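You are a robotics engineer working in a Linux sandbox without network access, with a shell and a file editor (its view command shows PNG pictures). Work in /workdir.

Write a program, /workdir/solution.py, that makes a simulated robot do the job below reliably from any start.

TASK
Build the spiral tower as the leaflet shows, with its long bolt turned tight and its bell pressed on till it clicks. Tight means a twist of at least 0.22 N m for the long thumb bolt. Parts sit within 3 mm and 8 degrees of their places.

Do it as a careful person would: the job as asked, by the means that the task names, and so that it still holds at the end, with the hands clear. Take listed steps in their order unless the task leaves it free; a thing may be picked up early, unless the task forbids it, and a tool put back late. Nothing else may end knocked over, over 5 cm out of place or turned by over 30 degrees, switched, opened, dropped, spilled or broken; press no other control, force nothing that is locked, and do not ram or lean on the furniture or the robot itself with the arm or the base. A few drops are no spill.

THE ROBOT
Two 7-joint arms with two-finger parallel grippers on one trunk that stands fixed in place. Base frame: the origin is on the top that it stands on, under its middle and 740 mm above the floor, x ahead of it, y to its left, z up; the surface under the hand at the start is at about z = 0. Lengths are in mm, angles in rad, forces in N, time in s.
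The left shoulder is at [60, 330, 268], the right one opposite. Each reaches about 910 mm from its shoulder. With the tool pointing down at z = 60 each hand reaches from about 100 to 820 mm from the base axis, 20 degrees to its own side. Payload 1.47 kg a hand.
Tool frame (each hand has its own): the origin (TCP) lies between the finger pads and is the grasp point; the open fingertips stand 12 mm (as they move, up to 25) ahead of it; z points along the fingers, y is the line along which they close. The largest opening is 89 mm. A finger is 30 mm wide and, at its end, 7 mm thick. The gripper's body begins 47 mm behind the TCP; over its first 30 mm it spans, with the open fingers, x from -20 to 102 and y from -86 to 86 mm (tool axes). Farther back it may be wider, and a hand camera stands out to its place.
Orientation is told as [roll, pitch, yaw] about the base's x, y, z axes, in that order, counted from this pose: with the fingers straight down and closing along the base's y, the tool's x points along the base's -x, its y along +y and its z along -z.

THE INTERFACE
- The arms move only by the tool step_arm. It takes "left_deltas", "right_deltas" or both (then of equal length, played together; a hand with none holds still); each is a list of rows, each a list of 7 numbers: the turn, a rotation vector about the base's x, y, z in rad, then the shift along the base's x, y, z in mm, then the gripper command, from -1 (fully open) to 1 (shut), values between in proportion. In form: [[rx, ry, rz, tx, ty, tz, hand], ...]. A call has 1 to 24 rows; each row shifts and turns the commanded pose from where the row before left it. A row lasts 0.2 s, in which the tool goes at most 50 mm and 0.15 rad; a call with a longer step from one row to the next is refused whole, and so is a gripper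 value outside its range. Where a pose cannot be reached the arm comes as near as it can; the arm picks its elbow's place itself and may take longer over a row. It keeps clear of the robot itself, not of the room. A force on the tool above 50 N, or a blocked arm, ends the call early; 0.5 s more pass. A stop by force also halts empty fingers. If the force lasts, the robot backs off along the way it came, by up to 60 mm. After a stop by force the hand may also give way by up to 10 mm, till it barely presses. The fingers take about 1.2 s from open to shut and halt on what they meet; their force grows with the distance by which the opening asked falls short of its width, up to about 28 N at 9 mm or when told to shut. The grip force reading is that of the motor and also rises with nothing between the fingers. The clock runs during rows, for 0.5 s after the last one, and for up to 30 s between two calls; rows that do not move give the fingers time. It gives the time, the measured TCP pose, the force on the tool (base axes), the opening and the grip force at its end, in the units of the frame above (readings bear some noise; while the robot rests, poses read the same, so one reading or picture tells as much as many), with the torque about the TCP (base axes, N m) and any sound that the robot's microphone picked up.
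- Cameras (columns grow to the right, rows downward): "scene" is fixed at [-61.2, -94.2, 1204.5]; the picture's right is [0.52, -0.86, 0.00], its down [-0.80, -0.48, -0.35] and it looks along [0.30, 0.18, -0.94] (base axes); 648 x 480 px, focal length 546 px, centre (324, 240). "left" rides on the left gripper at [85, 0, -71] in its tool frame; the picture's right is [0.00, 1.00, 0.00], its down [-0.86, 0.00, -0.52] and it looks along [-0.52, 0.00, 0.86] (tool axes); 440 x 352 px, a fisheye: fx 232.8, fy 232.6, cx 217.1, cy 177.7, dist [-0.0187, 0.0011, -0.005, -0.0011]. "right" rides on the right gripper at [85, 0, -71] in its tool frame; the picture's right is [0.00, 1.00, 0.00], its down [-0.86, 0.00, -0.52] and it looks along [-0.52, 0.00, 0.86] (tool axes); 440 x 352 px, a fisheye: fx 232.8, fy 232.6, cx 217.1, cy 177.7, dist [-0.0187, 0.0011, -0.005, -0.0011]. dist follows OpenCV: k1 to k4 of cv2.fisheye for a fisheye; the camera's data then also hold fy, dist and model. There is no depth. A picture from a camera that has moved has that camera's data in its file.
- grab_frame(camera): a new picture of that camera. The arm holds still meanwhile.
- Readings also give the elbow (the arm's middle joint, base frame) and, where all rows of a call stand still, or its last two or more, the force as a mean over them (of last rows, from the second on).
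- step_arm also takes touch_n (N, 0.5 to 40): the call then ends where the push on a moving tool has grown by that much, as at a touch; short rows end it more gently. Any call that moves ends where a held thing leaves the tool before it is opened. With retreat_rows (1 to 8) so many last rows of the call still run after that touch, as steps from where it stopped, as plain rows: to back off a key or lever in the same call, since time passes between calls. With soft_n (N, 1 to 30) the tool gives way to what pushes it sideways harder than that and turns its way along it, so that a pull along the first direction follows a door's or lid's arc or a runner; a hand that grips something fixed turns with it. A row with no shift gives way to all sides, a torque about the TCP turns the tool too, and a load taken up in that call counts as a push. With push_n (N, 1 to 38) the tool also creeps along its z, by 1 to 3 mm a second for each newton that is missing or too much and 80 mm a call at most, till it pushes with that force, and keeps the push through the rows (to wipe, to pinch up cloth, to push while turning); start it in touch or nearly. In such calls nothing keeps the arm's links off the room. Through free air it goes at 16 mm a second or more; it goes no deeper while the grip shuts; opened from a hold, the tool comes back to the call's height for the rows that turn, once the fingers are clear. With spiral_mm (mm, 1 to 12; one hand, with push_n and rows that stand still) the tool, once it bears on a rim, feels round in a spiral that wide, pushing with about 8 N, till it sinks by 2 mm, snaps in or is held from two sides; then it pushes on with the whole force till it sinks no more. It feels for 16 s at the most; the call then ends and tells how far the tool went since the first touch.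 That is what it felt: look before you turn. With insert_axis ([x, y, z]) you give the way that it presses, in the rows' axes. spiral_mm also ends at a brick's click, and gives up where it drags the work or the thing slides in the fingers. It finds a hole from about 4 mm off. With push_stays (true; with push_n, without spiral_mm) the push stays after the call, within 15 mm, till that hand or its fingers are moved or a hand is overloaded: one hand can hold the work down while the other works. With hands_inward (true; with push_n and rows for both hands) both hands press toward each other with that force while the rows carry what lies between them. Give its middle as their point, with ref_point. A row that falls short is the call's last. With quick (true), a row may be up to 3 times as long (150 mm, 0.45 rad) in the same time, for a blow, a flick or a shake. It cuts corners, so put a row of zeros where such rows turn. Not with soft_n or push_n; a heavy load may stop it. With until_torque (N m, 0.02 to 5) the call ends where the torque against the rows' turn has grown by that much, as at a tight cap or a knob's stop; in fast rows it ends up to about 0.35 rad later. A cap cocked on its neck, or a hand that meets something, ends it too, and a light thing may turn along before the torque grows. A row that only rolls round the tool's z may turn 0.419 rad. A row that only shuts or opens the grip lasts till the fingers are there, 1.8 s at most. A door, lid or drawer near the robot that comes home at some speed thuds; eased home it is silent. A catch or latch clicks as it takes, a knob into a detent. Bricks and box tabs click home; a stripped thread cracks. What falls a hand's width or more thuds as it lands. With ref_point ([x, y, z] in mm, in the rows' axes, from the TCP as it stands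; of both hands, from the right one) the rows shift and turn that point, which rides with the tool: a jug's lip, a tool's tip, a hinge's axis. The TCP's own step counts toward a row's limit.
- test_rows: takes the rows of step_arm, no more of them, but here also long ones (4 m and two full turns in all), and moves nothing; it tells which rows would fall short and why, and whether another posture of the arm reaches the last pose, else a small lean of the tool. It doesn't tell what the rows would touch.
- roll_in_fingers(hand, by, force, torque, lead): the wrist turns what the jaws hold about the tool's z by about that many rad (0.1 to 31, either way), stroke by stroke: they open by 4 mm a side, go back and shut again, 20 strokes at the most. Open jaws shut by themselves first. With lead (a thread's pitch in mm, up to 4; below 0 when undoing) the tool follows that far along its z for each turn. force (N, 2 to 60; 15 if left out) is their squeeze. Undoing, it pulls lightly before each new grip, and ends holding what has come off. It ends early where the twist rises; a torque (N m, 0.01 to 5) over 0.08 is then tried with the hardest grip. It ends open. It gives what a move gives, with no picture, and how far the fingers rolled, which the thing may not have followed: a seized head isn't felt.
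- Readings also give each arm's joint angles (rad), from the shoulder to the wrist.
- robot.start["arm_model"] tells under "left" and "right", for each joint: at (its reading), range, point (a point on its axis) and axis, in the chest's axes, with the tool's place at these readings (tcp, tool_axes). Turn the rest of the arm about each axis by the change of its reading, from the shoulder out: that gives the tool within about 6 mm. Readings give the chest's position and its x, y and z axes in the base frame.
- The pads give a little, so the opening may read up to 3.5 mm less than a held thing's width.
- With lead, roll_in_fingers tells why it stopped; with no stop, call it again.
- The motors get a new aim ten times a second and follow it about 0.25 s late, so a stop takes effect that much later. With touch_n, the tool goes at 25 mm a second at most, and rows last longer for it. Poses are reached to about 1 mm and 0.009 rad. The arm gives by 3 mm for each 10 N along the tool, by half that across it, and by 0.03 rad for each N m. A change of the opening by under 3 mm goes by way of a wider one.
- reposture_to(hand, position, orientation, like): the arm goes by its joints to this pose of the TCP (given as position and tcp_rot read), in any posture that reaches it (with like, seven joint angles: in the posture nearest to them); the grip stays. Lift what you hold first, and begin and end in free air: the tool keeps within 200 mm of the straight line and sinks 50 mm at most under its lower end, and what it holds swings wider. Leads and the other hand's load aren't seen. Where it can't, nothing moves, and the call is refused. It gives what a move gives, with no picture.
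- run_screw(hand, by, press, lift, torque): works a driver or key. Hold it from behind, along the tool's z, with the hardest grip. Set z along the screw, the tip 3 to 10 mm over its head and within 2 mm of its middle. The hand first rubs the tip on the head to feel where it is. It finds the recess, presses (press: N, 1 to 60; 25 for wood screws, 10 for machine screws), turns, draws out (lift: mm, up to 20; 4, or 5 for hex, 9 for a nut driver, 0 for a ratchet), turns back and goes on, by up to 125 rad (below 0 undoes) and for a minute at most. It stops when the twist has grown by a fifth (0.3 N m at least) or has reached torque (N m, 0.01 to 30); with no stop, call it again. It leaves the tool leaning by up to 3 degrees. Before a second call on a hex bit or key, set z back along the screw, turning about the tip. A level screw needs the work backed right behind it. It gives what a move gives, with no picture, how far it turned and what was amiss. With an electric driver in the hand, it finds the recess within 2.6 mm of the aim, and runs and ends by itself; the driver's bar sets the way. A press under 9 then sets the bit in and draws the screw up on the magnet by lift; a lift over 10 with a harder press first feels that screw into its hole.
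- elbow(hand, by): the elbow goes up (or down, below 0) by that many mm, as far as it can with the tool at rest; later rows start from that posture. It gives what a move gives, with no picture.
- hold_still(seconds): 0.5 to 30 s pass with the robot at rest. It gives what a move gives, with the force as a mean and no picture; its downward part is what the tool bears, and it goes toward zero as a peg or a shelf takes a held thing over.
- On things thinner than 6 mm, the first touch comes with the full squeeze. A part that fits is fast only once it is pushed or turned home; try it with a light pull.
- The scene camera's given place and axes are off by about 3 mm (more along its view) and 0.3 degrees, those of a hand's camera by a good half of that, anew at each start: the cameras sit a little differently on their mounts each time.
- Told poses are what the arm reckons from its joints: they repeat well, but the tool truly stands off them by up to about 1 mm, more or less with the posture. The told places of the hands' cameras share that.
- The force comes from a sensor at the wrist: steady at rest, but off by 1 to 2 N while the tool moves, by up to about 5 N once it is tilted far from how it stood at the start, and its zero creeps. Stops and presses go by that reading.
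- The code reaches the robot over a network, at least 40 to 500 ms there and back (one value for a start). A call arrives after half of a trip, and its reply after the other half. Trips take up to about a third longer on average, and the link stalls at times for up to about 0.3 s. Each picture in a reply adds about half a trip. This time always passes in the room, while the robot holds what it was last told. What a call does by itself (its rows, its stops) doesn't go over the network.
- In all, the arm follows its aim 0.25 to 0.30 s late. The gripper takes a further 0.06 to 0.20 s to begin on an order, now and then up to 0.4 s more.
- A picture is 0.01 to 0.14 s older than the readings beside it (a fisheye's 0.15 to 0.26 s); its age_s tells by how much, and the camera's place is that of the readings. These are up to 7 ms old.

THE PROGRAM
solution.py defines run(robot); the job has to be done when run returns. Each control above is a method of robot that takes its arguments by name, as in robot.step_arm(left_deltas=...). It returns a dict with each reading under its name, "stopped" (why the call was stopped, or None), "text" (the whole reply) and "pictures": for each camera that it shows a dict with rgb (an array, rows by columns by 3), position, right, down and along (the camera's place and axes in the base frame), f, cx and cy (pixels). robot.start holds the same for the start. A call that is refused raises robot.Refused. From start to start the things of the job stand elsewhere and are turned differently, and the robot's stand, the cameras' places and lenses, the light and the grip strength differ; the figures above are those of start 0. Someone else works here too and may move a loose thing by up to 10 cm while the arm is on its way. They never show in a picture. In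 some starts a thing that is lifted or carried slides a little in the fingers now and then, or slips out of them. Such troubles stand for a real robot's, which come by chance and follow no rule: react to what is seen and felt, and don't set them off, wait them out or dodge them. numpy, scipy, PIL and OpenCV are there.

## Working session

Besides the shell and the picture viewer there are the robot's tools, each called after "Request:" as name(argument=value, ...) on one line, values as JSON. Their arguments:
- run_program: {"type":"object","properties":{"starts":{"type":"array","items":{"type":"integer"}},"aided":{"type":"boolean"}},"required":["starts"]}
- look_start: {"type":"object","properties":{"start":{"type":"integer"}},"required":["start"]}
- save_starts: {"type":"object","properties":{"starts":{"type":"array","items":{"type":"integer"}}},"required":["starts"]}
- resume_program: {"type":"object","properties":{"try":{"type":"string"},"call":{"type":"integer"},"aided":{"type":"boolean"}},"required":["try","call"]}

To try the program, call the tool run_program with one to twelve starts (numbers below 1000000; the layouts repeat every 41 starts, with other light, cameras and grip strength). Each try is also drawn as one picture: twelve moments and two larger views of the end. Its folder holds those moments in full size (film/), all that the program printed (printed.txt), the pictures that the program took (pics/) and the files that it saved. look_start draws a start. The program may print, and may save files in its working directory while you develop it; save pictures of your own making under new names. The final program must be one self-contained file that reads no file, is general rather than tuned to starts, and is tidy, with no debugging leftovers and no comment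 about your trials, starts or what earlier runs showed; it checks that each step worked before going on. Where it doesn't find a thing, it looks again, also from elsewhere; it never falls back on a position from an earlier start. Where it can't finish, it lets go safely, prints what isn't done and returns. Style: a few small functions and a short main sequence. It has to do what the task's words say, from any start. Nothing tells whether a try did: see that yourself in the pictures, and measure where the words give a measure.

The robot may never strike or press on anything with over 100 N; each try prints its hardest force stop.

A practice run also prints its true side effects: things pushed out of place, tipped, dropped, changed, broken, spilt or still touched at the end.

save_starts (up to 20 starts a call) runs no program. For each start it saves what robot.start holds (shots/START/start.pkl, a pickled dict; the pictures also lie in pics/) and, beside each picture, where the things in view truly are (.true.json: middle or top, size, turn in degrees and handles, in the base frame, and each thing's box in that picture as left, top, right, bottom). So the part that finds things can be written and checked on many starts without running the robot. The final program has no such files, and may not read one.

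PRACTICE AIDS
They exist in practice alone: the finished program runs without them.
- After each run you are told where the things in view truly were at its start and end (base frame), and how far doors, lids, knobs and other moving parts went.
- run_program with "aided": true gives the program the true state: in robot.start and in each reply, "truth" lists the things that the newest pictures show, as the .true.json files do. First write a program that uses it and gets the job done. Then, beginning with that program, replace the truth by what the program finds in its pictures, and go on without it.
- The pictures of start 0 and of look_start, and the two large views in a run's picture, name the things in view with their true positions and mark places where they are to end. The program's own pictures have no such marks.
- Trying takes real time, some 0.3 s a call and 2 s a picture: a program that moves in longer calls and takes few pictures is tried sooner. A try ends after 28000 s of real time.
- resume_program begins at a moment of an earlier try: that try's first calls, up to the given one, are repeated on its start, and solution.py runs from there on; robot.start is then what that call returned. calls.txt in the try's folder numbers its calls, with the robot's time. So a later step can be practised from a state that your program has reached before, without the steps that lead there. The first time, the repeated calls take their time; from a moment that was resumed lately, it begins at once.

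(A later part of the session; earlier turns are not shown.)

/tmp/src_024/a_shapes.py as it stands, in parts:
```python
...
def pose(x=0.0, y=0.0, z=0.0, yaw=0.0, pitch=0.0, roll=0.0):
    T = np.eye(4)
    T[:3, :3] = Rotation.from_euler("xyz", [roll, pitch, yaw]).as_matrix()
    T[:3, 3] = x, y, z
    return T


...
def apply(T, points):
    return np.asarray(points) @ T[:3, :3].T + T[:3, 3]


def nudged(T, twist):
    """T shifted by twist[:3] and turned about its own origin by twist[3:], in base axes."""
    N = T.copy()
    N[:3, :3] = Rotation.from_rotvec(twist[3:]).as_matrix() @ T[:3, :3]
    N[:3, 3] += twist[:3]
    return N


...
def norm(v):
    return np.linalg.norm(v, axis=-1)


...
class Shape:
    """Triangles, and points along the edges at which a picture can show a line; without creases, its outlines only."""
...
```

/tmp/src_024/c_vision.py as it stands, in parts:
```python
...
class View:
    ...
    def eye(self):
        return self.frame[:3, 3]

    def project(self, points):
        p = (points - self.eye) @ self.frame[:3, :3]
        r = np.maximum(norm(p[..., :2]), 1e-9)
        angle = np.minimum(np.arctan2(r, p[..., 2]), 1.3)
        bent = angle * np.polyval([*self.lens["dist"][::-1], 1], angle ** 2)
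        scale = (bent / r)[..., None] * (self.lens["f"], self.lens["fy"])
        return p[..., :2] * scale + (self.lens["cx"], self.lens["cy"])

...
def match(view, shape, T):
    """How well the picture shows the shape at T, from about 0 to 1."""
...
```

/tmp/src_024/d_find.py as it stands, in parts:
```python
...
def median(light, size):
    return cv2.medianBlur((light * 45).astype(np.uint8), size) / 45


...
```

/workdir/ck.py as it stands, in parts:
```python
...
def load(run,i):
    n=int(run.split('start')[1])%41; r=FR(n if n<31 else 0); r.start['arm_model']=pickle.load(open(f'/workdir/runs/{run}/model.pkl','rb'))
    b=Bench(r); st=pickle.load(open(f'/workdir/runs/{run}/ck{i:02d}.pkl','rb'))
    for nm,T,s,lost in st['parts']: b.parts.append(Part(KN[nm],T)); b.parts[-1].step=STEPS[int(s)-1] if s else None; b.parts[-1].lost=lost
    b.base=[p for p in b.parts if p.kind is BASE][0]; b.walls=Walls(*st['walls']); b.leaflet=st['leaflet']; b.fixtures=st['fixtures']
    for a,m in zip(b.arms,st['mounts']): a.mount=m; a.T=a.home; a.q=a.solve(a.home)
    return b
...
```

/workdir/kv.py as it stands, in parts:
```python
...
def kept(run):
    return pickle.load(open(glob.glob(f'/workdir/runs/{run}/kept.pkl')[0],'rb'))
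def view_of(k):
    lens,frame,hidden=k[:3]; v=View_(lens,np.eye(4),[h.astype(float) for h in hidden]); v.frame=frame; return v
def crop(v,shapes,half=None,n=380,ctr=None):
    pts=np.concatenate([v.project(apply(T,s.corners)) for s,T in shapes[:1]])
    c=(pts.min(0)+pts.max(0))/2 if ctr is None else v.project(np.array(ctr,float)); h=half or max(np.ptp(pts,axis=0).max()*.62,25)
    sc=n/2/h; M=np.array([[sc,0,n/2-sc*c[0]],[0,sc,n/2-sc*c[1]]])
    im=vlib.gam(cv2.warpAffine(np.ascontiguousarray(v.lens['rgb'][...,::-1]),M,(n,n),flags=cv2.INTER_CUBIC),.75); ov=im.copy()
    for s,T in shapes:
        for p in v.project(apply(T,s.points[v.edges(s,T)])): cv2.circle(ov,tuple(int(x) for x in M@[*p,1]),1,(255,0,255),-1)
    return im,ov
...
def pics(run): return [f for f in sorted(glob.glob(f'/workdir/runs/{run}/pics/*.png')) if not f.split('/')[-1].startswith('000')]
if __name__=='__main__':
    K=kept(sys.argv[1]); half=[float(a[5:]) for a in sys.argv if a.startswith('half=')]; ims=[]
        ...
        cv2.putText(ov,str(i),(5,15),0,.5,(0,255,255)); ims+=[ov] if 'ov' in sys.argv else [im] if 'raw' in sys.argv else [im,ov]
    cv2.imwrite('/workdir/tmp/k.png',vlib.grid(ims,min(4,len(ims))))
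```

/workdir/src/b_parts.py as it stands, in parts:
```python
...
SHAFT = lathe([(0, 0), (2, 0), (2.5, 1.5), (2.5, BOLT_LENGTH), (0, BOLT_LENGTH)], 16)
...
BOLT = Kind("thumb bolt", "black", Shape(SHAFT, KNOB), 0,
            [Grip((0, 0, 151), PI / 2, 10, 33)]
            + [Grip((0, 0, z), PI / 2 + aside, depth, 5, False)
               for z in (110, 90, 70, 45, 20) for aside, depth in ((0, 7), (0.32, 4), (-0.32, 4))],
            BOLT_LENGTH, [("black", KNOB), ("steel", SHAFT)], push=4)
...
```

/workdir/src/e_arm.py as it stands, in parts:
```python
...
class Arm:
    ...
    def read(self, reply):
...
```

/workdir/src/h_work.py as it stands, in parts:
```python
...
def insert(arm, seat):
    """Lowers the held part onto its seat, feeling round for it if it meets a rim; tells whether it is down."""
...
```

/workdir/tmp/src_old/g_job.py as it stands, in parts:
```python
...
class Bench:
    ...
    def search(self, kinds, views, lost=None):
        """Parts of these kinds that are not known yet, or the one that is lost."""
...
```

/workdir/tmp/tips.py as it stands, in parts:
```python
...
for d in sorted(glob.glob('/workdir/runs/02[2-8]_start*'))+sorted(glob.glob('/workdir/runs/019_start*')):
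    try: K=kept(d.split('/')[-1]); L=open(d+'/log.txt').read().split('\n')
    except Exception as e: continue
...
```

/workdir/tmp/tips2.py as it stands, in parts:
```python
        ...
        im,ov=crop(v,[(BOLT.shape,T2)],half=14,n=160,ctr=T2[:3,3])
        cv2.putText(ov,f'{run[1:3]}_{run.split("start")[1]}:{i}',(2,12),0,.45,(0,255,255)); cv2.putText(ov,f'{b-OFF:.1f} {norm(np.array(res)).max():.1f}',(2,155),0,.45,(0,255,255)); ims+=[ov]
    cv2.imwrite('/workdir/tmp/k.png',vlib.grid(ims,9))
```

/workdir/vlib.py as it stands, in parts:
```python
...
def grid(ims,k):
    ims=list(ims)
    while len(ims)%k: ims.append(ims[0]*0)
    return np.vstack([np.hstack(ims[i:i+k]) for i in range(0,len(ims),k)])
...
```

Request:
run_program(starts=[41,42,44,46,47,51,57,60])

```text
start 41: the program ran to its end; ended at 253 s after 136 calls; force stops 0; side effects: none; picture: runs/029_start41/film.png
truly, at the start (base frame, mm): spiral tower base middle [236.0, 54.0, 14.0], turned 2.0 degrees; foot drum middle [446.0, 33.0, 15.0], turned 114.0 degrees; catch cup middle [177.0, -363.0, 8.0], turned -159.0 degrees; run-out chute middle [384.0, -149.0, 21.0], turned 174.0 degrees; spiral ramp middle [168.0, 222.0, 11.0], turned -31.0 degrees; spiral ramp middle [349.0, 421.0, 15.0], turned -1.0 degrees; spiral ramp middle [538.0, -342.0, 12.0], turned 100.0 degrees; spiral ramp middle [454.0, 285.0, 15.0], turned 1.0 degrees; spiral ramp middle [445.0, 426.0, 15.0], turned 4.0 degrees; spiral ramp middle [182.0, 453.0, 14.0], turned -115.0 degrees; spiral ramp middle [357.0, 279.0, 15.0], turned 0.0 degrees; funnel bracket middle [356.0, -210.0, 15.0], turned 82.0 degrees; brass collar middle [531.0, -256.0, 4.0], turned -66.0 degrees; ball funnel middle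 [376.0, -73.0, 16.0], turned 91.0 degrees; bell post middle [266.0, -105.0, 22.0], turned 102.0 degrees; long thumb bolt middle [521.0, -474.0, 14.0], turned 12.0 degrees
truly, at the end (base frame, mm): spiral tower base middle [236.0, 54.0, 14.0], turned 2.0 degrees; foot drum middle [446.0, 33.0, 15.0], turned 114.0 degrees; catch cup middle [177.0, -363.0, 8.0], turned -159.0 degrees; run-out chute middle [384.0, -149.0, 21.0], turned 174.0 degrees; spiral ramp middle [168.0, 222.0, 11.0], turned -31.0 degrees; spiral ramp middle [349.0, 421.0, 15.0], turned -1.0 degrees; spiral ramp middle [538.0, -342.0, 12.0], turned 100.0 degrees; spiral ramp middle [454.0, 285.0, 15.0], turned 1.0 degrees; spiral ramp middle [445.0, 426.0, 15.0], turned 4.0 degrees; spiral ramp middle [182.0, 453.0, 14.0], turned -115.0 degrees; spiral ramp middle [357.0, 279.0, 15.0], turned 0.0 degrees; funnel bracket middle [356.0, -210.0, 15.0], turned 82.0 degrees; brass collar middle [531.0, -256.0, 4.0], turned -66.0 degrees; ball funnel middle [376.0, -73.0, 16.0], turned 91.0 degrees; bell post middle [266.0, -105.0, 22.0], turned 102.0 degrees; long thumb bolt middle [416.0, 82.0, 9.0], turned -18.0 degrees

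start 42: the program ran to its end; ended at 205 s after 112 calls; force stops 0; side effects: none; picture: runs/029_start42/film.png
truly, at the start (base frame, mm): spiral tower base middle [345.0, -194.0, 14.0], turned 98.0 degrees; foot drum middle [121.0, -576.0, 15.0], turned 169.0 degrees; catch cup middle [302.0, -595.0, 12.0], turned -94.0 degrees; run-out chute middle [181.0, -427.0, 17.0], turned -129.0 degrees; spiral ramp middle [176.0, 36.0, 11.0], turned -61.0 degrees; spiral ramp middle [366.0, 172.0, 15.0], turned -4.0 degrees; spiral ramp middle [361.0, -429.0, 15.0], turned 99.0 degrees; spiral ramp middle [551.0, 76.0, 12.0], turned 62.0 degrees; spiral ramp middle [491.0, 191.0, 15.0], turned -86.0 degrees; spiral ramp middle [269.0, 171.0, 15.0], turned 0.0 degrees; spiral ramp middle [357.0, 25.0, 15.0], turned 122.0 degrees; funnel bracket middle [267.0, -741.0, 11.0], turned -48.0 degrees; brass collar middle [487.0, -320.0, 4.0], turned 168.0 degrees; ball funnel middle [175.0, -142.0, 16.0], turned 162.0 degrees; bell post middle [543.0, -485.0, 22.0], turned 116.0 degrees; long thumb bolt middle [513.0, -680.0, 9.0], turned 166.0 degrees
truly, at the end (base frame, mm): spiral tower base middle [345.0, -194.0, 14.0], turned 98.0 degrees; foot drum middle [121.0, -576.0, 15.0], turned 169.0 degrees; catch cup middle [303.0, -595.0, 12.0], turned -94.0 degrees; run-out chute middle [181.0, -427.0, 17.0], turned -129.0 degrees; spiral ramp middle [176.0, 36.0, 11.0], turned -61.0 degrees; spiral ramp middle [366.0, 172.0, 15.0], turned -4.0 degrees; spiral ramp middle [362.0, -430.0, 15.0], turned 99.0 degrees; spiral ramp middle [551.0, 76.0, 12.0], turned 62.0 degrees; spiral ramp middle [491.0, 191.0, 15.0], turned -86.0 degrees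; spiral ramp middle [269.0, 171.0, 15.0], turned 0.0 degrees; spiral ramp middle [357.0, 25.0, 15.0], turned 122.0 degrees; funnel bracket middle [267.0, -741.0, 11.0], turned -48.0 degrees; brass collar middle [487.0, -320.0, 4.0], turned 168.0 degrees; ball funnel middle [175.0, -142.0, 16.0], turned 162.0 degrees; bell post middle [543.0, -485.0, 22.0], turned 116.0 degrees; long thumb bolt middle [460.0, -140.0, 9.0], turned -176.0 degrees

start 44: the program ran to its end; ended at 182 s after 117 calls; force stops 0; side effects: none; picture: runs/029_start44/film.png
truly, at the start (base frame, mm): spiral tower base middle [316.0, -229.0, 14.0], turned -87.0 degrees; foot drum middle [177.0, -333.0, 15.0], turned 27.0 degrees; catch cup middle [418.0, -689.0, 8.0], turned 172.0 degrees; run-out chute middle [314.0, -577.0, 21.0], turned -168.0 degrees; spiral ramp middle [229.0, -40.0, 16.0], turned 80.0 degrees; spiral ramp middle [326.0, 156.0, 15.0], turned 5.0 degrees; spiral ramp middle [271.0, -670.0, 14.0], turned -43.0 degrees; spiral ramp middle [557.0, 107.0, 11.0], turned -1.0 degrees; spiral ramp middle [422.0, 170.0, 15.0], turned 10.0 degrees; spiral ramp middle [157.0, 199.0, 14.0], turned 152.0 degrees; spiral ramp middle [412.0, 4.0, 15.0], turned -88.0 degrees; funnel bracket middle [405.0, -577.0, 15.0], turned -10.0 degrees; brass collar middle [544.0, -736.0, 4.0], turned -130.0 degrees; ball funnel middle [353.0, -439.0, 20.0], turned -46.0 degrees; bell post middle [580.0, -487.0, 22.0], turned -8.0 degrees; long thumb bolt middle [412.0, -362.0, 13.0], turned 150.0 degrees
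truly, at the end (base frame, mm): spiral tower base middle [316.0, -229.0, 14.0], turned -87.0 degrees; foot drum middle [177.0, -333.0, 15.0], turned 27.0 degrees; catch cup middle [418.0, -689.0, 8.0], turned 172.0 degrees; run-out chute middle [314.0, -577.0, 21.0], turned -168.0 degrees; spiral ramp middle [229.0, -40.0, 16.0], turned 80.0 degrees; spiral ramp middle [326.0, 156.0, 15.0], turned 5.0 degrees; spiral ramp middle [271.0, -670.0, 14.0], turned -43.0 degrees; spiral ramp middle [557.0, 107.0, 11.0], turned -1.0 degrees; spiral ramp middle [422.0, 170.0, 15.0], turned 10.0 degrees; spiral ramp middle [157.0, 199.0, 14.0], turned 152.0 degrees; spiral ramp middle [412.0, 4.0, 15.0], turned -88.0 degrees; funnel bracket middle [405.0, -577.0, 15.0], turned -10.0 degrees; brass collar middle [544.0, -736.0, 4.0], turned -130.0 degrees; ball funnel middle [353.0, -439.0, 20.0], turned -46.0 degrees; bell post middle [580.0, -487.0, 22.0], turned -8.0 degrees; long thumb bolt middle [280.0, 22.0, 13.0], turned 37.0 degrees

start 46: the program ran to its end; ended at 218 s after 138 calls; force stops 0; side effects: none; picture: runs/029_start46/film.png
truly, at the start (base frame, mm): spiral tower base middle [320.0, -205.0, 14.0], turned -90.0 degrees; foot drum middle [197.0, -304.0, 15.0], turned 67.0 degrees; catch cup middle [281.0, -580.0, 12.0], turned -139.0 degrees; run-out chute middle [397.0, -735.0, 17.0], turned -43.0 degrees; spiral ramp middle [234.0, 100.0, 15.0], turned 79.0 degrees; spiral ramp middle [348.0, 193.0, 15.0], turned -4.0 degrees; spiral ramp middle [354.0, -433.0, 15.0], turned -113.0 degrees; spiral ramp middle [443.0, 38.0, 15.0], turned -174.0 degrees; spiral ramp middle [526.0, 231.0, 13.0], turned 64.0 degrees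; spiral ramp middle [234.0, 279.0, 14.0], turned 144.0 degrees; spiral ramp middle [349.0, 50.0, 15.0], turned -3.0 degrees; funnel bracket middle [569.0, -667.0, 11.0], turned -47.0 degrees; brass collar middle [166.0, -535.0, 4.0], turned -136.0 degrees; ball funnel middle [399.0, -545.0, 20.0], turned 51.0 degrees; bell post middle [351.0, -350.0, 22.0], turned 89.0 degrees; long thumb bolt middle [133.0, -609.0, 9.0], turned 36.0 degrees
truly, at the end (base frame, mm): spiral tower base middle [320.0, -205.0, 14.0], turned -90.0 degrees; foot drum middle [197.0, -304.0, 15.0], turned 67.0 degrees; catch cup middle [281.0, -580.0, 12.0], turned -139.0 degrees; run-out chute middle [397.0, -735.0, 17.0], turned -43.0 degrees; spiral ramp middle [234.0, 100.0, 15.0], turned 79.0 degrees; spiral ramp middle [348.0, 193.0, 15.0], turned -4.0 degrees; spiral ramp middle [354.0, -433.0, 15.0], turned -113.0 degrees; spiral ramp middle [443.0, 38.0, 15.0], turned -174.0 degrees; spiral ramp middle [526.0, 231.0, 13.0], turned 64.0 degrees; spiral ramp middle [234.0, 279.0, 14.0], turned 144.0 degrees; spiral ramp middle [349.0, 50.0, 15.0], turned -3.0 degrees; funnel bracket middle [569.0, -667.0, 11.0], turned -47.0 degrees; brass collar middle [166.0, -535.0, 4.0], turned -136.0 degrees; ball funnel middle [399.0, -545.0, 20.0], turned 51.0 degrees; bell post middle [351.0, -350.0, 22.0], turned 89.0 degrees; long thumb bolt middle [377.0, 390.0, 9.0], turned 22.0 degrees

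start 47: the program ran to its end; ended at 184 s after 117 calls; force stops 0; side effects: none; picture: runs/029_start47/film.png
truly, at the start (base frame, mm): spiral tower base middle [385.0, -46.0, 14.0], turned 91.0 degrees; foot drum middle [243.0, -253.0, 19.0], turned -148.0 degrees; catch cup middle [350.0, -435.0, 12.0], turned -26.0 degrees; run-out chute middle [192.0, -56.0, 17.0], turned 62.0 degrees; spiral ramp middle [269.0, 178.0, 15.0], turned 2.0 degrees; spiral ramp middle [366.0, 322.0, 15.0], turned -4.0 degrees; spiral ramp middle [385.0, -278.0, 15.0], turned -1.0 degrees; spiral ramp middle [572.0, 241.0, 11.0], turned 133.0 degrees; spiral ramp middle [525.0, 388.0, 14.0], turned 36.0 degrees; spiral ramp middle [269.0, 321.0, 15.0], turned 0.0 degrees; spiral ramp middle [366.0, 180.0, 15.0], turned -3.0 degrees; funnel bracket middle [620.0, -332.0, 11.0], turned -43.0 degrees; brass collar middle [174.0, -378.0, 4.0], turned 81.0 degrees; ball funnel middle [620.0, -494.0, 16.0], turned -92.0 degrees; bell post middle [431.0, -552.0, 22.0], turned 72.0 degrees; long thumb bolt middle [475.0, -420.0, 15.0], turned -104.0 degrees
truly, at the end (base frame, mm): spiral tower base middle [385.0, -46.0, 14.0], turned 91.0 degrees; foot drum middle [243.0, -253.0, 19.0], turned -148.0 degrees; catch cup middle [350.0, -435.0, 12.0], turned -26.0 degrees; run-out chute middle [192.0, -56.0, 17.0], turned 62.0 degrees; spiral ramp middle [269.0, 178.0, 15.0], turned 2.0 degrees; spiral ramp middle [366.0, 322.0, 15.0], turned -4.0 degrees; spiral ramp middle [385.0, -278.0, 15.0], turned -1.0 degrees; spiral ramp middle [572.0, 241.0, 11.0], turned 133.0 degrees; spiral ramp middle [525.0, 388.0, 14.0], turned 36.0 degrees; spiral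 ramp middle [269.0, 321.0, 15.0], turned 0.0 degrees; spiral ramp middle [366.0, 180.0, 15.0], turned -3.0 degrees; funnel bracket middle [620.0, -332.0, 11.0], turned -43.0 degrees; brass collar middle [174.0, -378.0, 4.0], turned 81.0 degrees; ball funnel middle [620.0, -494.0, 16.0], turned -92.0 degrees; bell post middle [431.0, -552.0, 22.0], turned 72.0 degrees; long thumb bolt middle [185.0, -6.0, 9.0], turned 101.0 degrees

start 51: the program ran to its end; ended at 315 s after 139 calls; force stops 0; side effects: none; picture: runs/029_start51/film.png
truly, at the start (base frame, mm): spiral tower base middle [286.0, -130.0, 14.0], turned 174.0 degrees; foot drum middle [217.0, -674.0, 15.0], turned 161.0 degrees; catch cup middle [111.0, -446.0, 8.0], turned -139.0 degrees; run-out chute middle [377.0, -688.0, 17.0], turned 52.0 degrees; spiral ramp middle [124.0, 77.0, 11.0], turned -8.0 degrees; spiral ramp middle [316.0, 222.0, 15.0], turned -4.0 degrees; spiral ramp middle [315.0, -387.0, 15.0], turned 3.0 degrees; spiral ramp middle [413.0, 80.0, 15.0], turned -2.0 degrees; spiral ramp middle [413.0, 221.0, 15.0], turned 1.0 degrees; spiral ramp middle [219.0, 221.0, 15.0], turned 0.0 degrees; spiral ramp middle [280.0, 108.0, 15.0], turned -93.0 degrees; funnel bracket middle [335.0, -502.0, 15.0], turned 176.0 degrees; brass collar middle [310.0, -673.0, 4.0], turned -125.0 degrees; ball funnel middle [227.0, -542.0, 20.0], turned -12.0 degrees; bell post middle [566.0, -478.0, 22.0], turned -35.0 degrees; long thumb bolt middle [428.0, -334.0, 13.0], turned 46.0 degrees
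truly, at the end (base frame, mm): spiral tower base middle [286.0, -130.0, 14.0], turned 174.0 degrees; foot drum middle [217.0, -674.0, 15.0], turned 161.0 degrees; catch cup middle [111.0, -446.0, 8.0], turned -139.0 degrees; run-out chute middle [377.0, -688.0, 17.0], turned 52.0 degrees; spiral ramp middle [124.0, 77.0, 11.0], turned -8.0 degrees; spiral ramp middle [316.0, 222.0, 15.0], turned -4.0 degrees; spiral ramp middle [315.0, -387.0, 15.0], turned 3.0 degrees; spiral ramp middle [413.0, 80.0, 15.0], turned -2.0 degrees; spiral ramp middle [413.0, 221.0, 15.0], turned 1.0 degrees; spiral ramp middle [219.0, 221.0, 15.0], turned 0.0 degrees; spiral ramp middle [280.0, 108.0, 15.0], turned -93.0 degrees; funnel bracket middle [335.0, -502.0, 15.0], turned 176.0 degrees; brass collar middle [310.0, -673.0, 4.0], turned -125.0 degrees; ball funnel middle [227.0, -542.0, 20.0], turned -12.0 degrees; bell post middle [566.0, -478.0, 22.0], turned -35.0 degrees; long thumb bolt middle [518.0, -448.0, 9.0], turned -1.0 degrees

start 57: the program ran to its end; ended at 232 s after 134 calls; force stops 0; side effects: none; picture: runs/029_start57/film.png
truly, at the start (base frame, mm): spiral tower base middle [286.0, -48.0, 14.0], turned 5.0 degrees; foot drum middle [184.0, 75.0, 15.0], turned -3.0 degrees; catch cup middle [472.0, -506.0, 8.0], turned 120.0 degrees; run-out chute middle [185.0, -287.0, 17.0], turned 115.0 degrees; spiral ramp middle [184.0, 213.0, 12.0], turned -97.0 degrees; spiral ramp middle [366.0, 372.0, 15.0], turned -4.0 degrees; spiral ramp middle [302.0, -199.0, 16.0], turned -85.0 degrees; spiral ramp middle [466.0, 29.0, 11.0], turned 172.0 degrees; spiral ramp middle [463.0, 371.0, 15.0], turned 1.0 degrees; spiral ramp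 middle [269.0, 371.0, 15.0], turned 0.0 degrees; spiral ramp middle [434.0, 218.0, 15.0], turned -157.0 degrees; funnel bracket middle [449.0, -358.0, 15.0], turned -17.0 degrees; brass collar middle [267.0, -473.0, 4.0], turned -76.0 degrees; ball funnel middle [613.0, -306.0, 16.0], turned -126.0 degrees; bell post middle [435.0, -192.0, 26.0], turned 160.0 degrees; long thumb bolt middle [279.0, -532.0, 9.0], turned 80.0 degrees
truly, at the end (base frame, mm): spiral tower base middle [286.0, -48.0, 14.0], turned 5.0 degrees; foot drum middle [184.0, 75.0, 15.0], turned -3.0 degrees; catch cup middle [472.0, -506.0, 8.0], turned 120.0 degrees; run-out chute middle [185.0, -287.0, 17.0], turned 115.0 degrees; spiral ramp middle [184.0, 213.0, 12.0], turned -97.0 degrees; spiral ramp middle [366.0, 372.0, 15.0], turned -4.0 degrees; spiral ramp middle [302.0, -199.0, 16.0], turned -85.0 degrees; spiral ramp middle [466.0, 29.0, 11.0], turned 172.0 degrees; spiral ramp middle [463.0, 371.0, 15.0], turned 1.0 degrees; spiral ramp middle [269.0, 371.0, 15.0], turned 0.0 degrees; spiral ramp middle [434.0, 218.0, 15.0], turned -157.0 degrees; funnel bracket middle [449.0, -358.0, 15.0], turned -17.0 degrees; brass collar middle [267.0, -473.0, 4.0], turned -76.0 degrees; ball funnel middle [613.0, -306.0, 16.0], turned -126.0 degrees; bell post middle [435.0, -192.0, 26.0], turned 160.0 degrees; long thumb bolt middle [372.0, -305.0, 13.0], turned 161.0 degrees

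start 60: the program ran to its end; ended at 241 s after 158 calls; force stops 0; side effects: none; picture: runs/029_start60/film.png
truly, at the start (base frame, mm): spiral tower base middle [325.0, -100.0, 14.0], turned -92.0 degrees; foot drum middle [478.0, -181.0, 15.0], turned -93.0 degrees; catch cup middle [258.0, -466.0, 12.0], turned 43.0 degrees; run-out chute middle [469.0, -52.0, 17.0], turned 61.0 degrees; spiral ramp middle [269.0, 128.0, 15.0], turned 2.0 degrees; spiral ramp middle [556.0, 282.0, 11.0], turned 128.0 degrees; spiral ramp middle [365.0, -337.0, 15.0], turned 3.0 degrees; spiral ramp middle [405.0, 271.0, 15.0], turned -112.0 degrees; spiral ramp middle [162.0, 146.0, 11.0], turned 17.0 degrees; spiral ramp middle [261.0, 369.0, 12.0], turned -166.0 degrees; spiral ramp middle [366.0, 130.0, 15.0], turned -3.0 degrees; funnel bracket middle [192.0, -216.0, 11.0], turned 15.0 degrees; brass collar middle [362.0, -506.0, 8.0], turned -8.0 degrees; ball funnel middle [458.0, -612.0, 16.0], turned -112.0 degrees; bell post middle [210.0, -383.0, 22.0], turned -18.0 degrees; long thumb bolt middle [494.0, -492.0, 15.0], turned -140.0 degrees
truly, at the end (base frame, mm): spiral tower base middle [325.0, -100.0, 14.0], turned -92.0 degrees; foot drum middle [478.0, -181.0, 15.0], turned -93.0 degrees; catch cup middle [258.0, -466.0, 12.0], turned 43.0 degrees; run-out chute middle [469.0, -52.0, 17.0], turned 61.0 degrees; spiral ramp middle [269.0, 128.0, 15.0], turned 2.0 degrees; spiral ramp middle [556.0, 282.0, 11.0], turned 128.0 degrees; spiral ramp middle [365.0, -337.0, 15.0], turned 3.0 degrees; spiral ramp middle [405.0, 271.0, 15.0], turned -112.0 degrees; spiral ramp middle [162.0, 146.0, 11.0], turned 17.0 degrees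; spiral ramp middle [261.0, 369.0, 12.0], turned -166.0 degrees; spiral ramp middle [366.0, 130.0, 15.0], turned -3.0 degrees; funnel bracket middle [192.0, -216.0, 11.0], turned 15.0 degrees; brass collar middle [362.0, -506.0, 8.0], turned -8.0 degrees; ball funnel middle [458.0, -612.0, 16.0], turned -112.0 degrees; bell post middle [210.0, -383.0, 22.0], turned -18.0 degrees; long thumb bolt middle [319.0, -394.0, 13.0], turned 15.0 degrees
```

```bash
cd /workdir && cat > tmp/tips3.py <<'E'
import sys,re; sys.path.insert(0,'/workdir')
from kv import *
out=[]
for d in sorted(glob.glob('/workdir/runs/029_start*')):
    K=kept(d.split('/')[-1]); L=open(d+'/log.txt').read().split('\n')
    for l in L:
        m=re.search(r' tipview .*#(\d+)',l)
        if m: out.append((d.split('/')[-1],int(m[1]),K[int(m[1])]))
pickle.dump(out,open('/workdir/tmp/tips3.pkl','wb')); print(len(out))
ims=[]
for run,i,k in out:
    v=view_of(k); T=k[4]
    im,ov=crop(v,[(BOLT.shape,T)],half=16,n=150,ctr=T[:3,3])
    cv2.putText(im,f'{run.split("start")[1]}:{i}',(2,12),0,.45,(0,255,255)); cv2.circle(im,(75,75),1,(255,0,255),-1); ims+=[im]
cv2.imwrite('/workdir/tmp/k.png',vlib.grid(ims,9))
E
OMP_NUM_THREADS=1 python tmp/tips3.py; grep -h "TROUBLE\|FAILED\|Trace" runs/029*/log.txt
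```

```text
72
```

View /workdir/tmp/k.png

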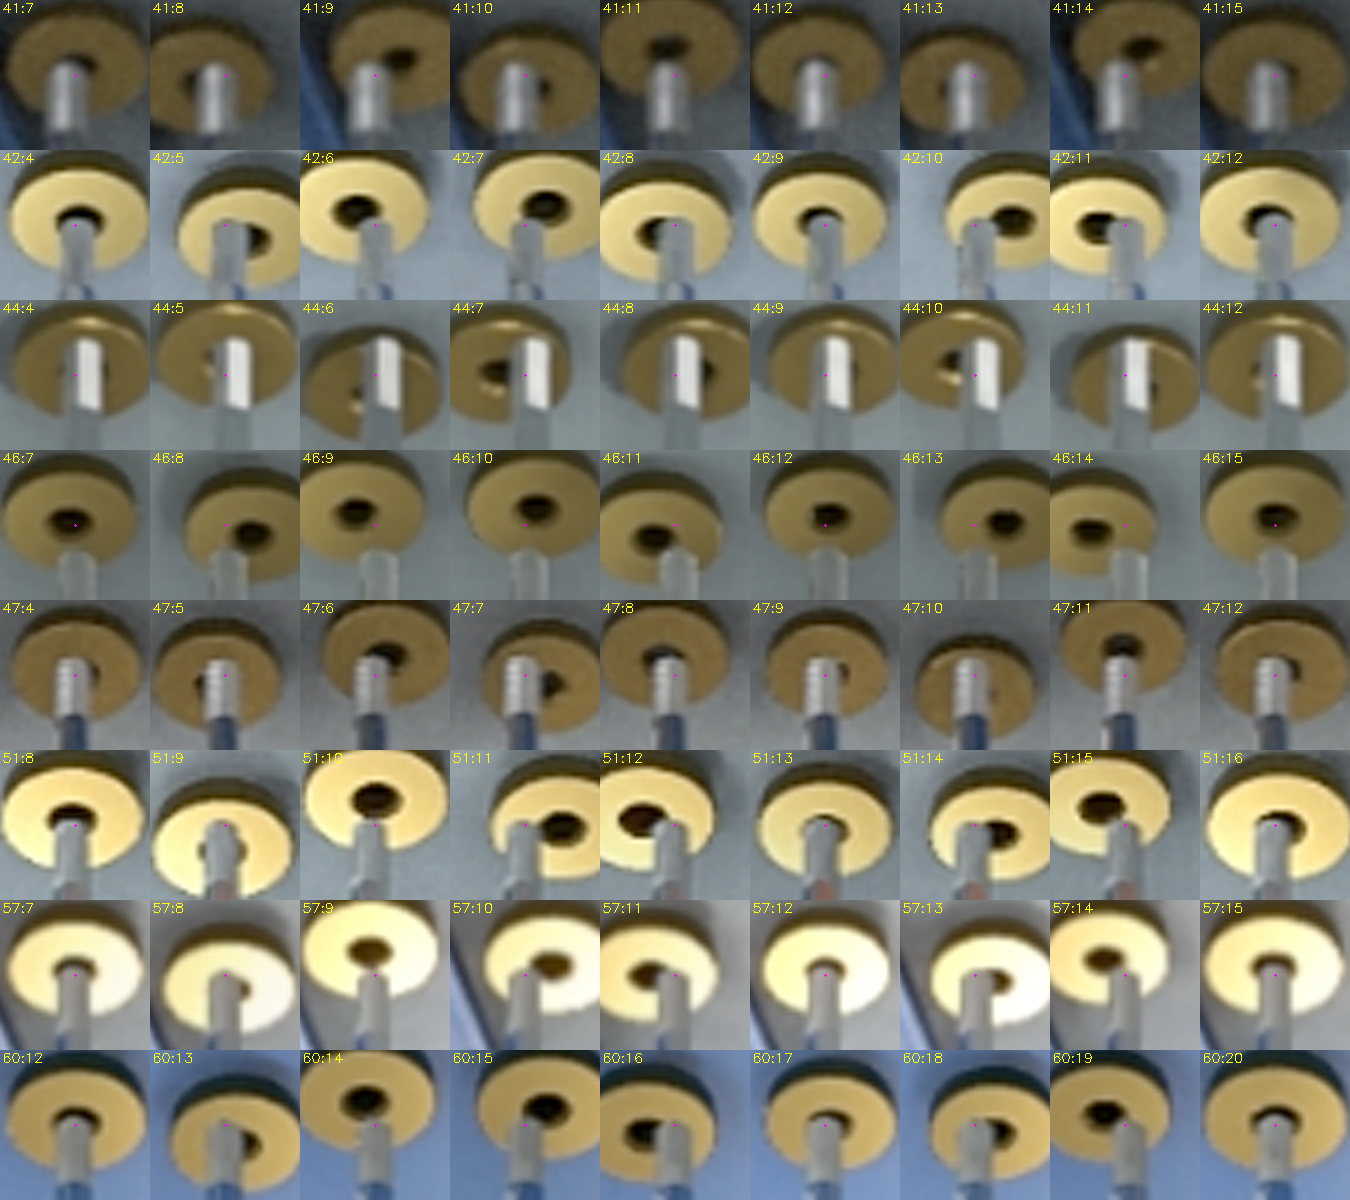

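```bash
cd /workdir && cat > tmp/tips4.py <<'E'
import sys,re; sys.path.insert(0,'/workdir')
from kv import *
out=pickle.load(open('/workdir/tmp/tips3.pkl','rb'))
ROD=Shape(SHAFT)
def swung(T,shift):
    knob=apply(T,(0,0,151)); 
    return pose(*knob)@nudged(np.eye(4),np.r_[0,0,0,np.cross(T[:3,3]-knob,shift)/151**2])@pose(*-knob)@T
P=dict(c=10,wu=1,wc=1,ww=0.0,L=8)
def find_tip(view,T):
    side=np.cross(T[:3,2],view.eye-T[:3,3]); side/=norm(side); fore=np.cross(side,T[:3,2])
    T=max((swung(T,a*side) for a in np.arange(-15,15.1,0.75)),key=lambda T:match(view,ROD,T))
    shifts=np.array([a*side+b*fore for a in np.arange(-2,2.1,.5) for b in np.arange(-12,12.1,.5)])
    def tone(across,along):
        spots=T[:3,3]+shifts[:,None,None]+np.multiply.outer(along,fore)[:,None]+np.multiply.outer(across,side)
        px=view.project(spots).astype(np.float32)
        return cv2.remap(view.tone,px.reshape(len(shifts),-1,2),None,cv2.INTER_LINEAR).reshape(*px.shape[:3],3)
    sat=lambda x:x/(x+P['c'])
    along=np.linspace(0.5-P['L'],0.5,8)
    inner=tone([-1.5,0,1.5],along); flank=tone([-4,4],along); ahead=tone([-1.5,0,1.5],np.array([3.5,4.5,5.5]))
    ref=inner.mean(1,keepdims=True)
    score=sat(norm(flank-inner[:,:,::2])).mean((1,2))+P['wc']*sat(norm(ahead-ref)).mean((1,2))-P['wu']*sat(norm(inner-ref).max(1)).mean(1)-P['ww']*(ref[...,0]-ref[...,2]).mean((1,2))/20
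    return swung(T,shifts[score.argmax()]),score.max()
def ev(show=False):
    ims=[];rng=np.random.default_rng(1); res={}
    for (run,i,k),v in zip(out,V):
        T=k[4]; T2,s=find_tip(v,T); res.setdefault(run,[]).append(v.project(T2[:3,3]))
        if show:
            im,ov=crop(v,[(BOLT.shape,T2)],half=16,n=150,ctr=T2[:3,3])
            cv2.putText(ov,f'{run.split("start")[1]}:{i} {s:.2f}',(2,12),0,.45,(0,255,255)); ims+=[ov]
    if show: cv2.imwrite('/workdir/tmp/k.png',vlib.grid(ims,9))
    e=np.concatenate([norm(np.array(r)-np.median(r,0)) for r in res.values()])
    print(P,'mean',e.mean().round(2),'>1.5:',(e>1.5).sum(),'>3:',(e>3).sum(),[np.median(r,0)[1].round(1) for r in res.values()])
V=[view_of(k) for _,_,k in out]
if __name__=='__main__':
    for ch in [{},{'ww':.3},{'ww':.6},{'wu':2},{'wu':2,'ww':.5},{'wc':.5,'ww':.5},{'c':20,'ww':.3},{'L':6,'ww':.5}]:
        old=dict(P); P.update(ch); ev(); P.update(old)
    P['ww']=.5; ev(True)
E
OMP_NUM_THREADS=1 python tmp/tips4.py
```

```text
{'c': 10, 'wu': 1, 'wc': 1, 'ww': 0.0, 'L': 8} mean 0.93 >1.5: 4 >3: 3 [np.float64(28.3), np.float64(36.3), np.float64(21.1), np.float64(29.6), np.float64(49.8), np.float64(27.2), np.float64(36.7), np.float64(30.5)]
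{'c': 10, 'wu': 1, 'wc': 1, 'ww': 0.3, 'L': 8} mean 0.62 >1.5: 4 >3: 1 [np.float64(28.3), np.float64(36.5), np.float64(21.1), np.float64(29.8), np.float64(61.6), np.float64(27.3), np.float64(36.7), np.float64(30.5)]
{'c': 10, 'wu': 1, 'wc': 1, 'ww': 0.6, 'L': 8} mean 0.6 >1.5: 4 >3: 1 [np.float64(28.3), np.float64(36.5), np.float64(21.1), np.float64(29.8), np.float64(61.6), np.float64(27.4), np.float64(36.7), np.float64(30.6)]
{'c': 10, 'wu': 2, 'wc': 1, 'ww': 0.0, 'L': 8} mean 0.63 >1.5: 3 >3: 1 [np.float64(28.6), np.float64(36.5), np.float64(21.2), np.float64(29.8), np.float64(49.8), np.float64(27.3), np.float64(36.8), np.float64(30.6)]
{'c': 10, 'wu': 2, 'wc': 1, 'ww': 0.5, 'L': 8} mean 0.62 >1.5: 4 >3: 1 [np.float64(28.6), np.float64(36.5), np.float64(21.2), np.float64(30.3), np.float64(61.6), np.float64(27.5), np.float64(36.8), np.float64(30.6)]
{'c': 10, 'wu': 1, 'wc': 0.5, 'ww': 0.5, 'L': 8} mean 0.59 >1.5: 3 >3: 1 [np.float64(28.7), np.float64(36.5), np.float64(21.2), np.float64(30.3), np.float64(61.6), np.float64(27.5), np.float64(36.8), np.float64(30.6)]
{'c': 20, 'wu': 1, 'wc': 1, 'ww': 0.3, 'L': 8} mean 0.62 >1.5: 4 >3: 1 [np.float64(27.9), np.float64(36.2), np.float64(20.9), np.float64(29.4), np.float64(61.6), np.float64(27.2), np.float64(36.5), np.float64(30.3)]
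{'c': 10, 'wu': 1, 'wc': 1, 'ww': 0.5, 'L': 6} mean 0.59 >1.5: 2 >3: 1 [np.float64(27.9), np.float64(36.3), np.float64(21.2), np.float64(29.8), np.float64(61.6), np.float64(27.3), np.float64(36.7), np.float64(30.6)]
{'c': 10, 'wu': 1, 'wc': 1, 'ww': 0.5, 'L': 8} mean 0.45 >1.5: 3 >3: 0 [np.float64(28.3), np.float64(36.5), np.float64(21.1), np.float64(29.8), np.float64(61.6), np.float64(27.4), np.float64(36.7), np.float64(30.5)]
```

View /workdir/tmp/k.png

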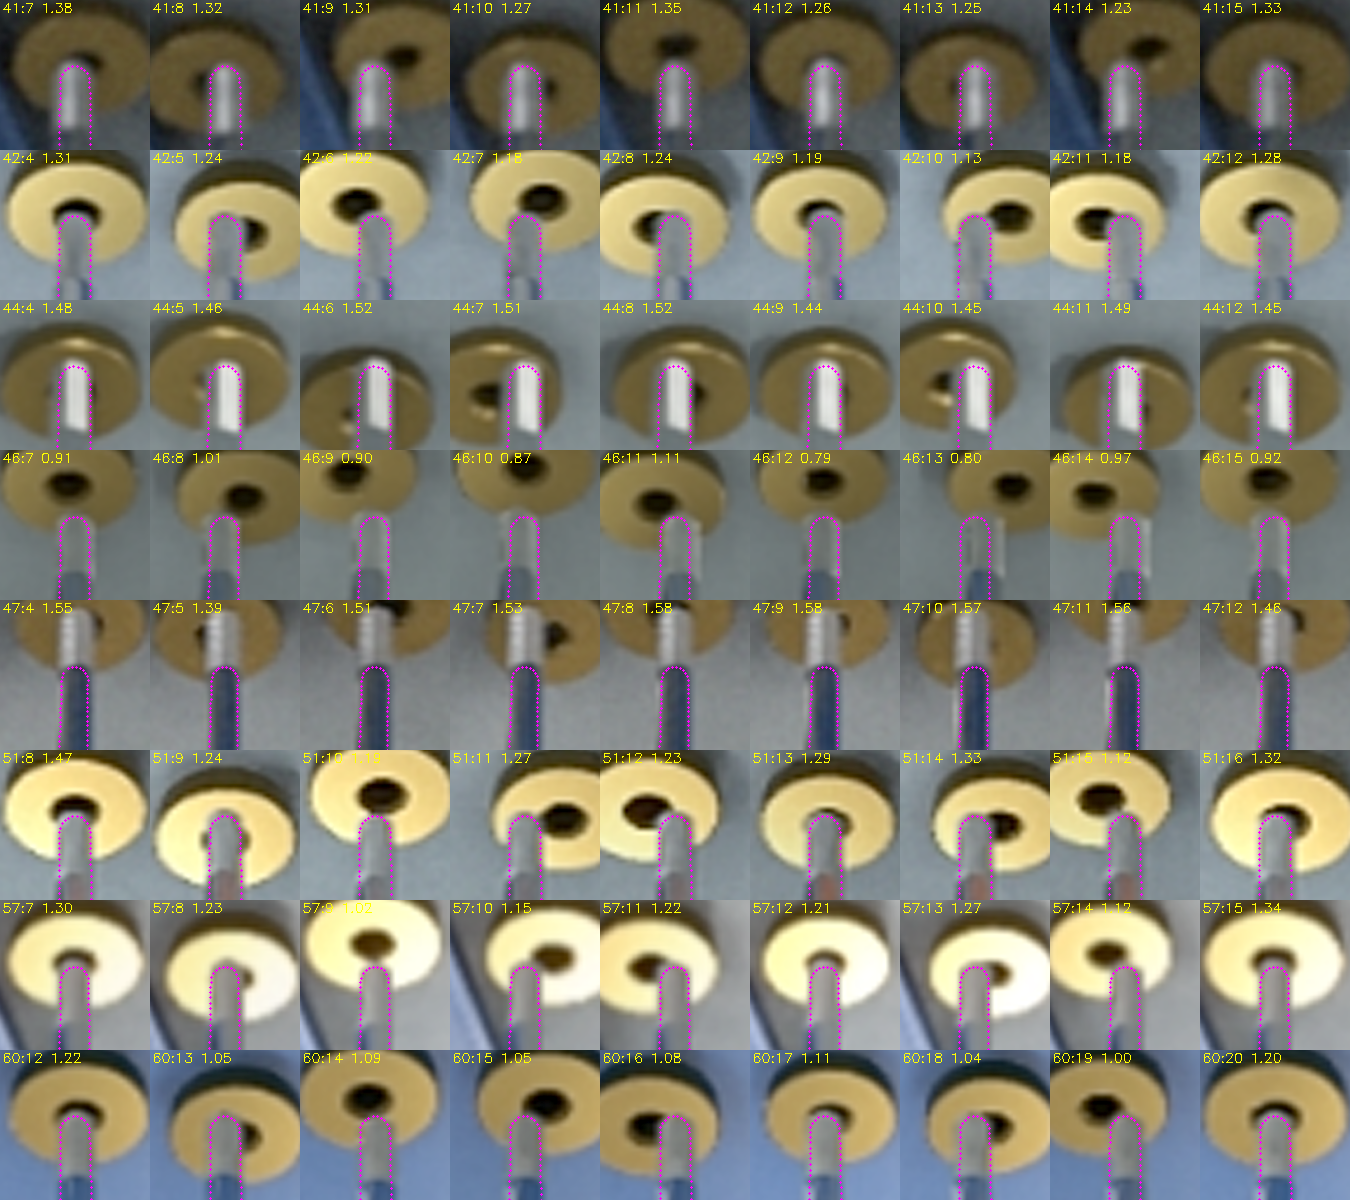

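```bash
cd /workdir && python - <<'E'
s=open('tmp/tips4.py').read()
s=s.replace("-P['ww']*(ref[...,0]-ref[...,2]).mean((1,2))/20","+P['ww']*np.clip(warm(ahead)/15,0,1).mean((1,2))-P['wi']*np.clip(warm(inner)/15,0,1).mean((1,2))")
s=s.replace("    sat=lambda","    warm=lambda t:t[...,0]-t[...,2]\n    sat=lambda")
s=s.replace("P=dict(c=10,wu=1,wc=1,ww=0.0,L=8)","P=dict(c=10,wu=1,wc=1,ww=0.5,wi=0.5,L=7)")
s=s[:s.index("def ev(")]+'''
TRUE=dict(zip(sorted({o[0] for o in out}),[28.0,36.3,21.1,29.6,49.8,27.2,36.7,30.5]))
V=[view_of(k) for _,_,k in out]
def ev(show=False):
    ims=[];rng=np.random.default_rng(1); res={}; e=[]
    for (run,i,k),v in zip(out,V):
        for n in range(3):
            T=k[4] if n==0 else swung(k[4],np.r_[rng.uniform(-4,4,2),0]); T2,s=find_tip(v,T); p=v.project(T2[:3,3]); res.setdefault(run,[]).append(p); e.append(p[1]-TRUE[run])
            if show and n==1:
                im,ov=crop(v,[(BOLT.shape,T2)],half=16,n=150,ctr=T2[:3,3])
                cv2.putText(ov,f'{run.split("start")[1]}:{i} {s:.2f}',(2,12),0,.45,(0,255,255)); ims+=[ov]
    if show: cv2.imwrite('/workdir/tmp/k.png',vlib.grid(ims,9))
    x=np.concatenate([np.array(r)[:,0]-np.median(r,0)[0] for r in res.values()]); e=np.abs(e)
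    print(P,'along',e.mean().round(2),(e>1.5).sum(),(e>3).sum(),'across',np.abs(x).mean().round(2),(abs(x)>1.5).sum(),flush=True)
if __name__=='__main__':
    for ch in [{},{'ww':.3,'wi':.3},{'ww':.8,'wi':.8},{'wi':0},{'wu':0},{'wu':2},{'wc':.5},{'L':5}]:
        old=dict(P); P.update(ch); ev(); P.update(old)
    ev(True)
'''
open('tmp/tips4.py','w').write(s)
E
OMP_NUM_THREADS=1 python tmp/tips4.py
```

```text
{'c': 10, 'wu': 1, 'wc': 1, 'ww': 0.5, 'wi': 0.5, 'L': 7} along 0.31 0 0 across 0.29 4
{'c': 10, 'wu': 1, 'wc': 1, 'ww': 0.3, 'wi': 0.3, 'L': 7} along 0.28 0 0 across 0.29 3
{'c': 10, 'wu': 1, 'wc': 1, 'ww': 0.8, 'wi': 0.8, 'L': 7} along 0.36 0 0 across 0.3 3
{'c': 10, 'wu': 1, 'wc': 1, 'ww': 0.5, 'wi': 0, 'L': 7} along 1.2 19 16 across 0.36 9
{'c': 10, 'wu': 0, 'wc': 1, 'ww': 0.5, 'wi': 0.5, 'L': 7} along 1.72 53 26 across 0.45 14
{'c': 10, 'wu': 2, 'wc': 1, 'ww': 0.5, 'wi': 0.5, 'L': 7} along 0.27 0 0 across 0.32 6
{'c': 10, 'wu': 1, 'wc': 0.5, 'ww': 0.5, 'wi': 0.5, 'L': 7} along 0.33 0 0 across 0.32 6
{'c': 10, 'wu': 1, 'wc': 1, 'ww': 0.5, 'wi': 0.5, 'L': 5} along 0.31 0 0 across 0.3 2
{'c': 10, 'wu': 1, 'wc': 1, 'ww': 0.5, 'wi': 0.5, 'L': 7} along 0.31 0 0 across 0.29 4
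```

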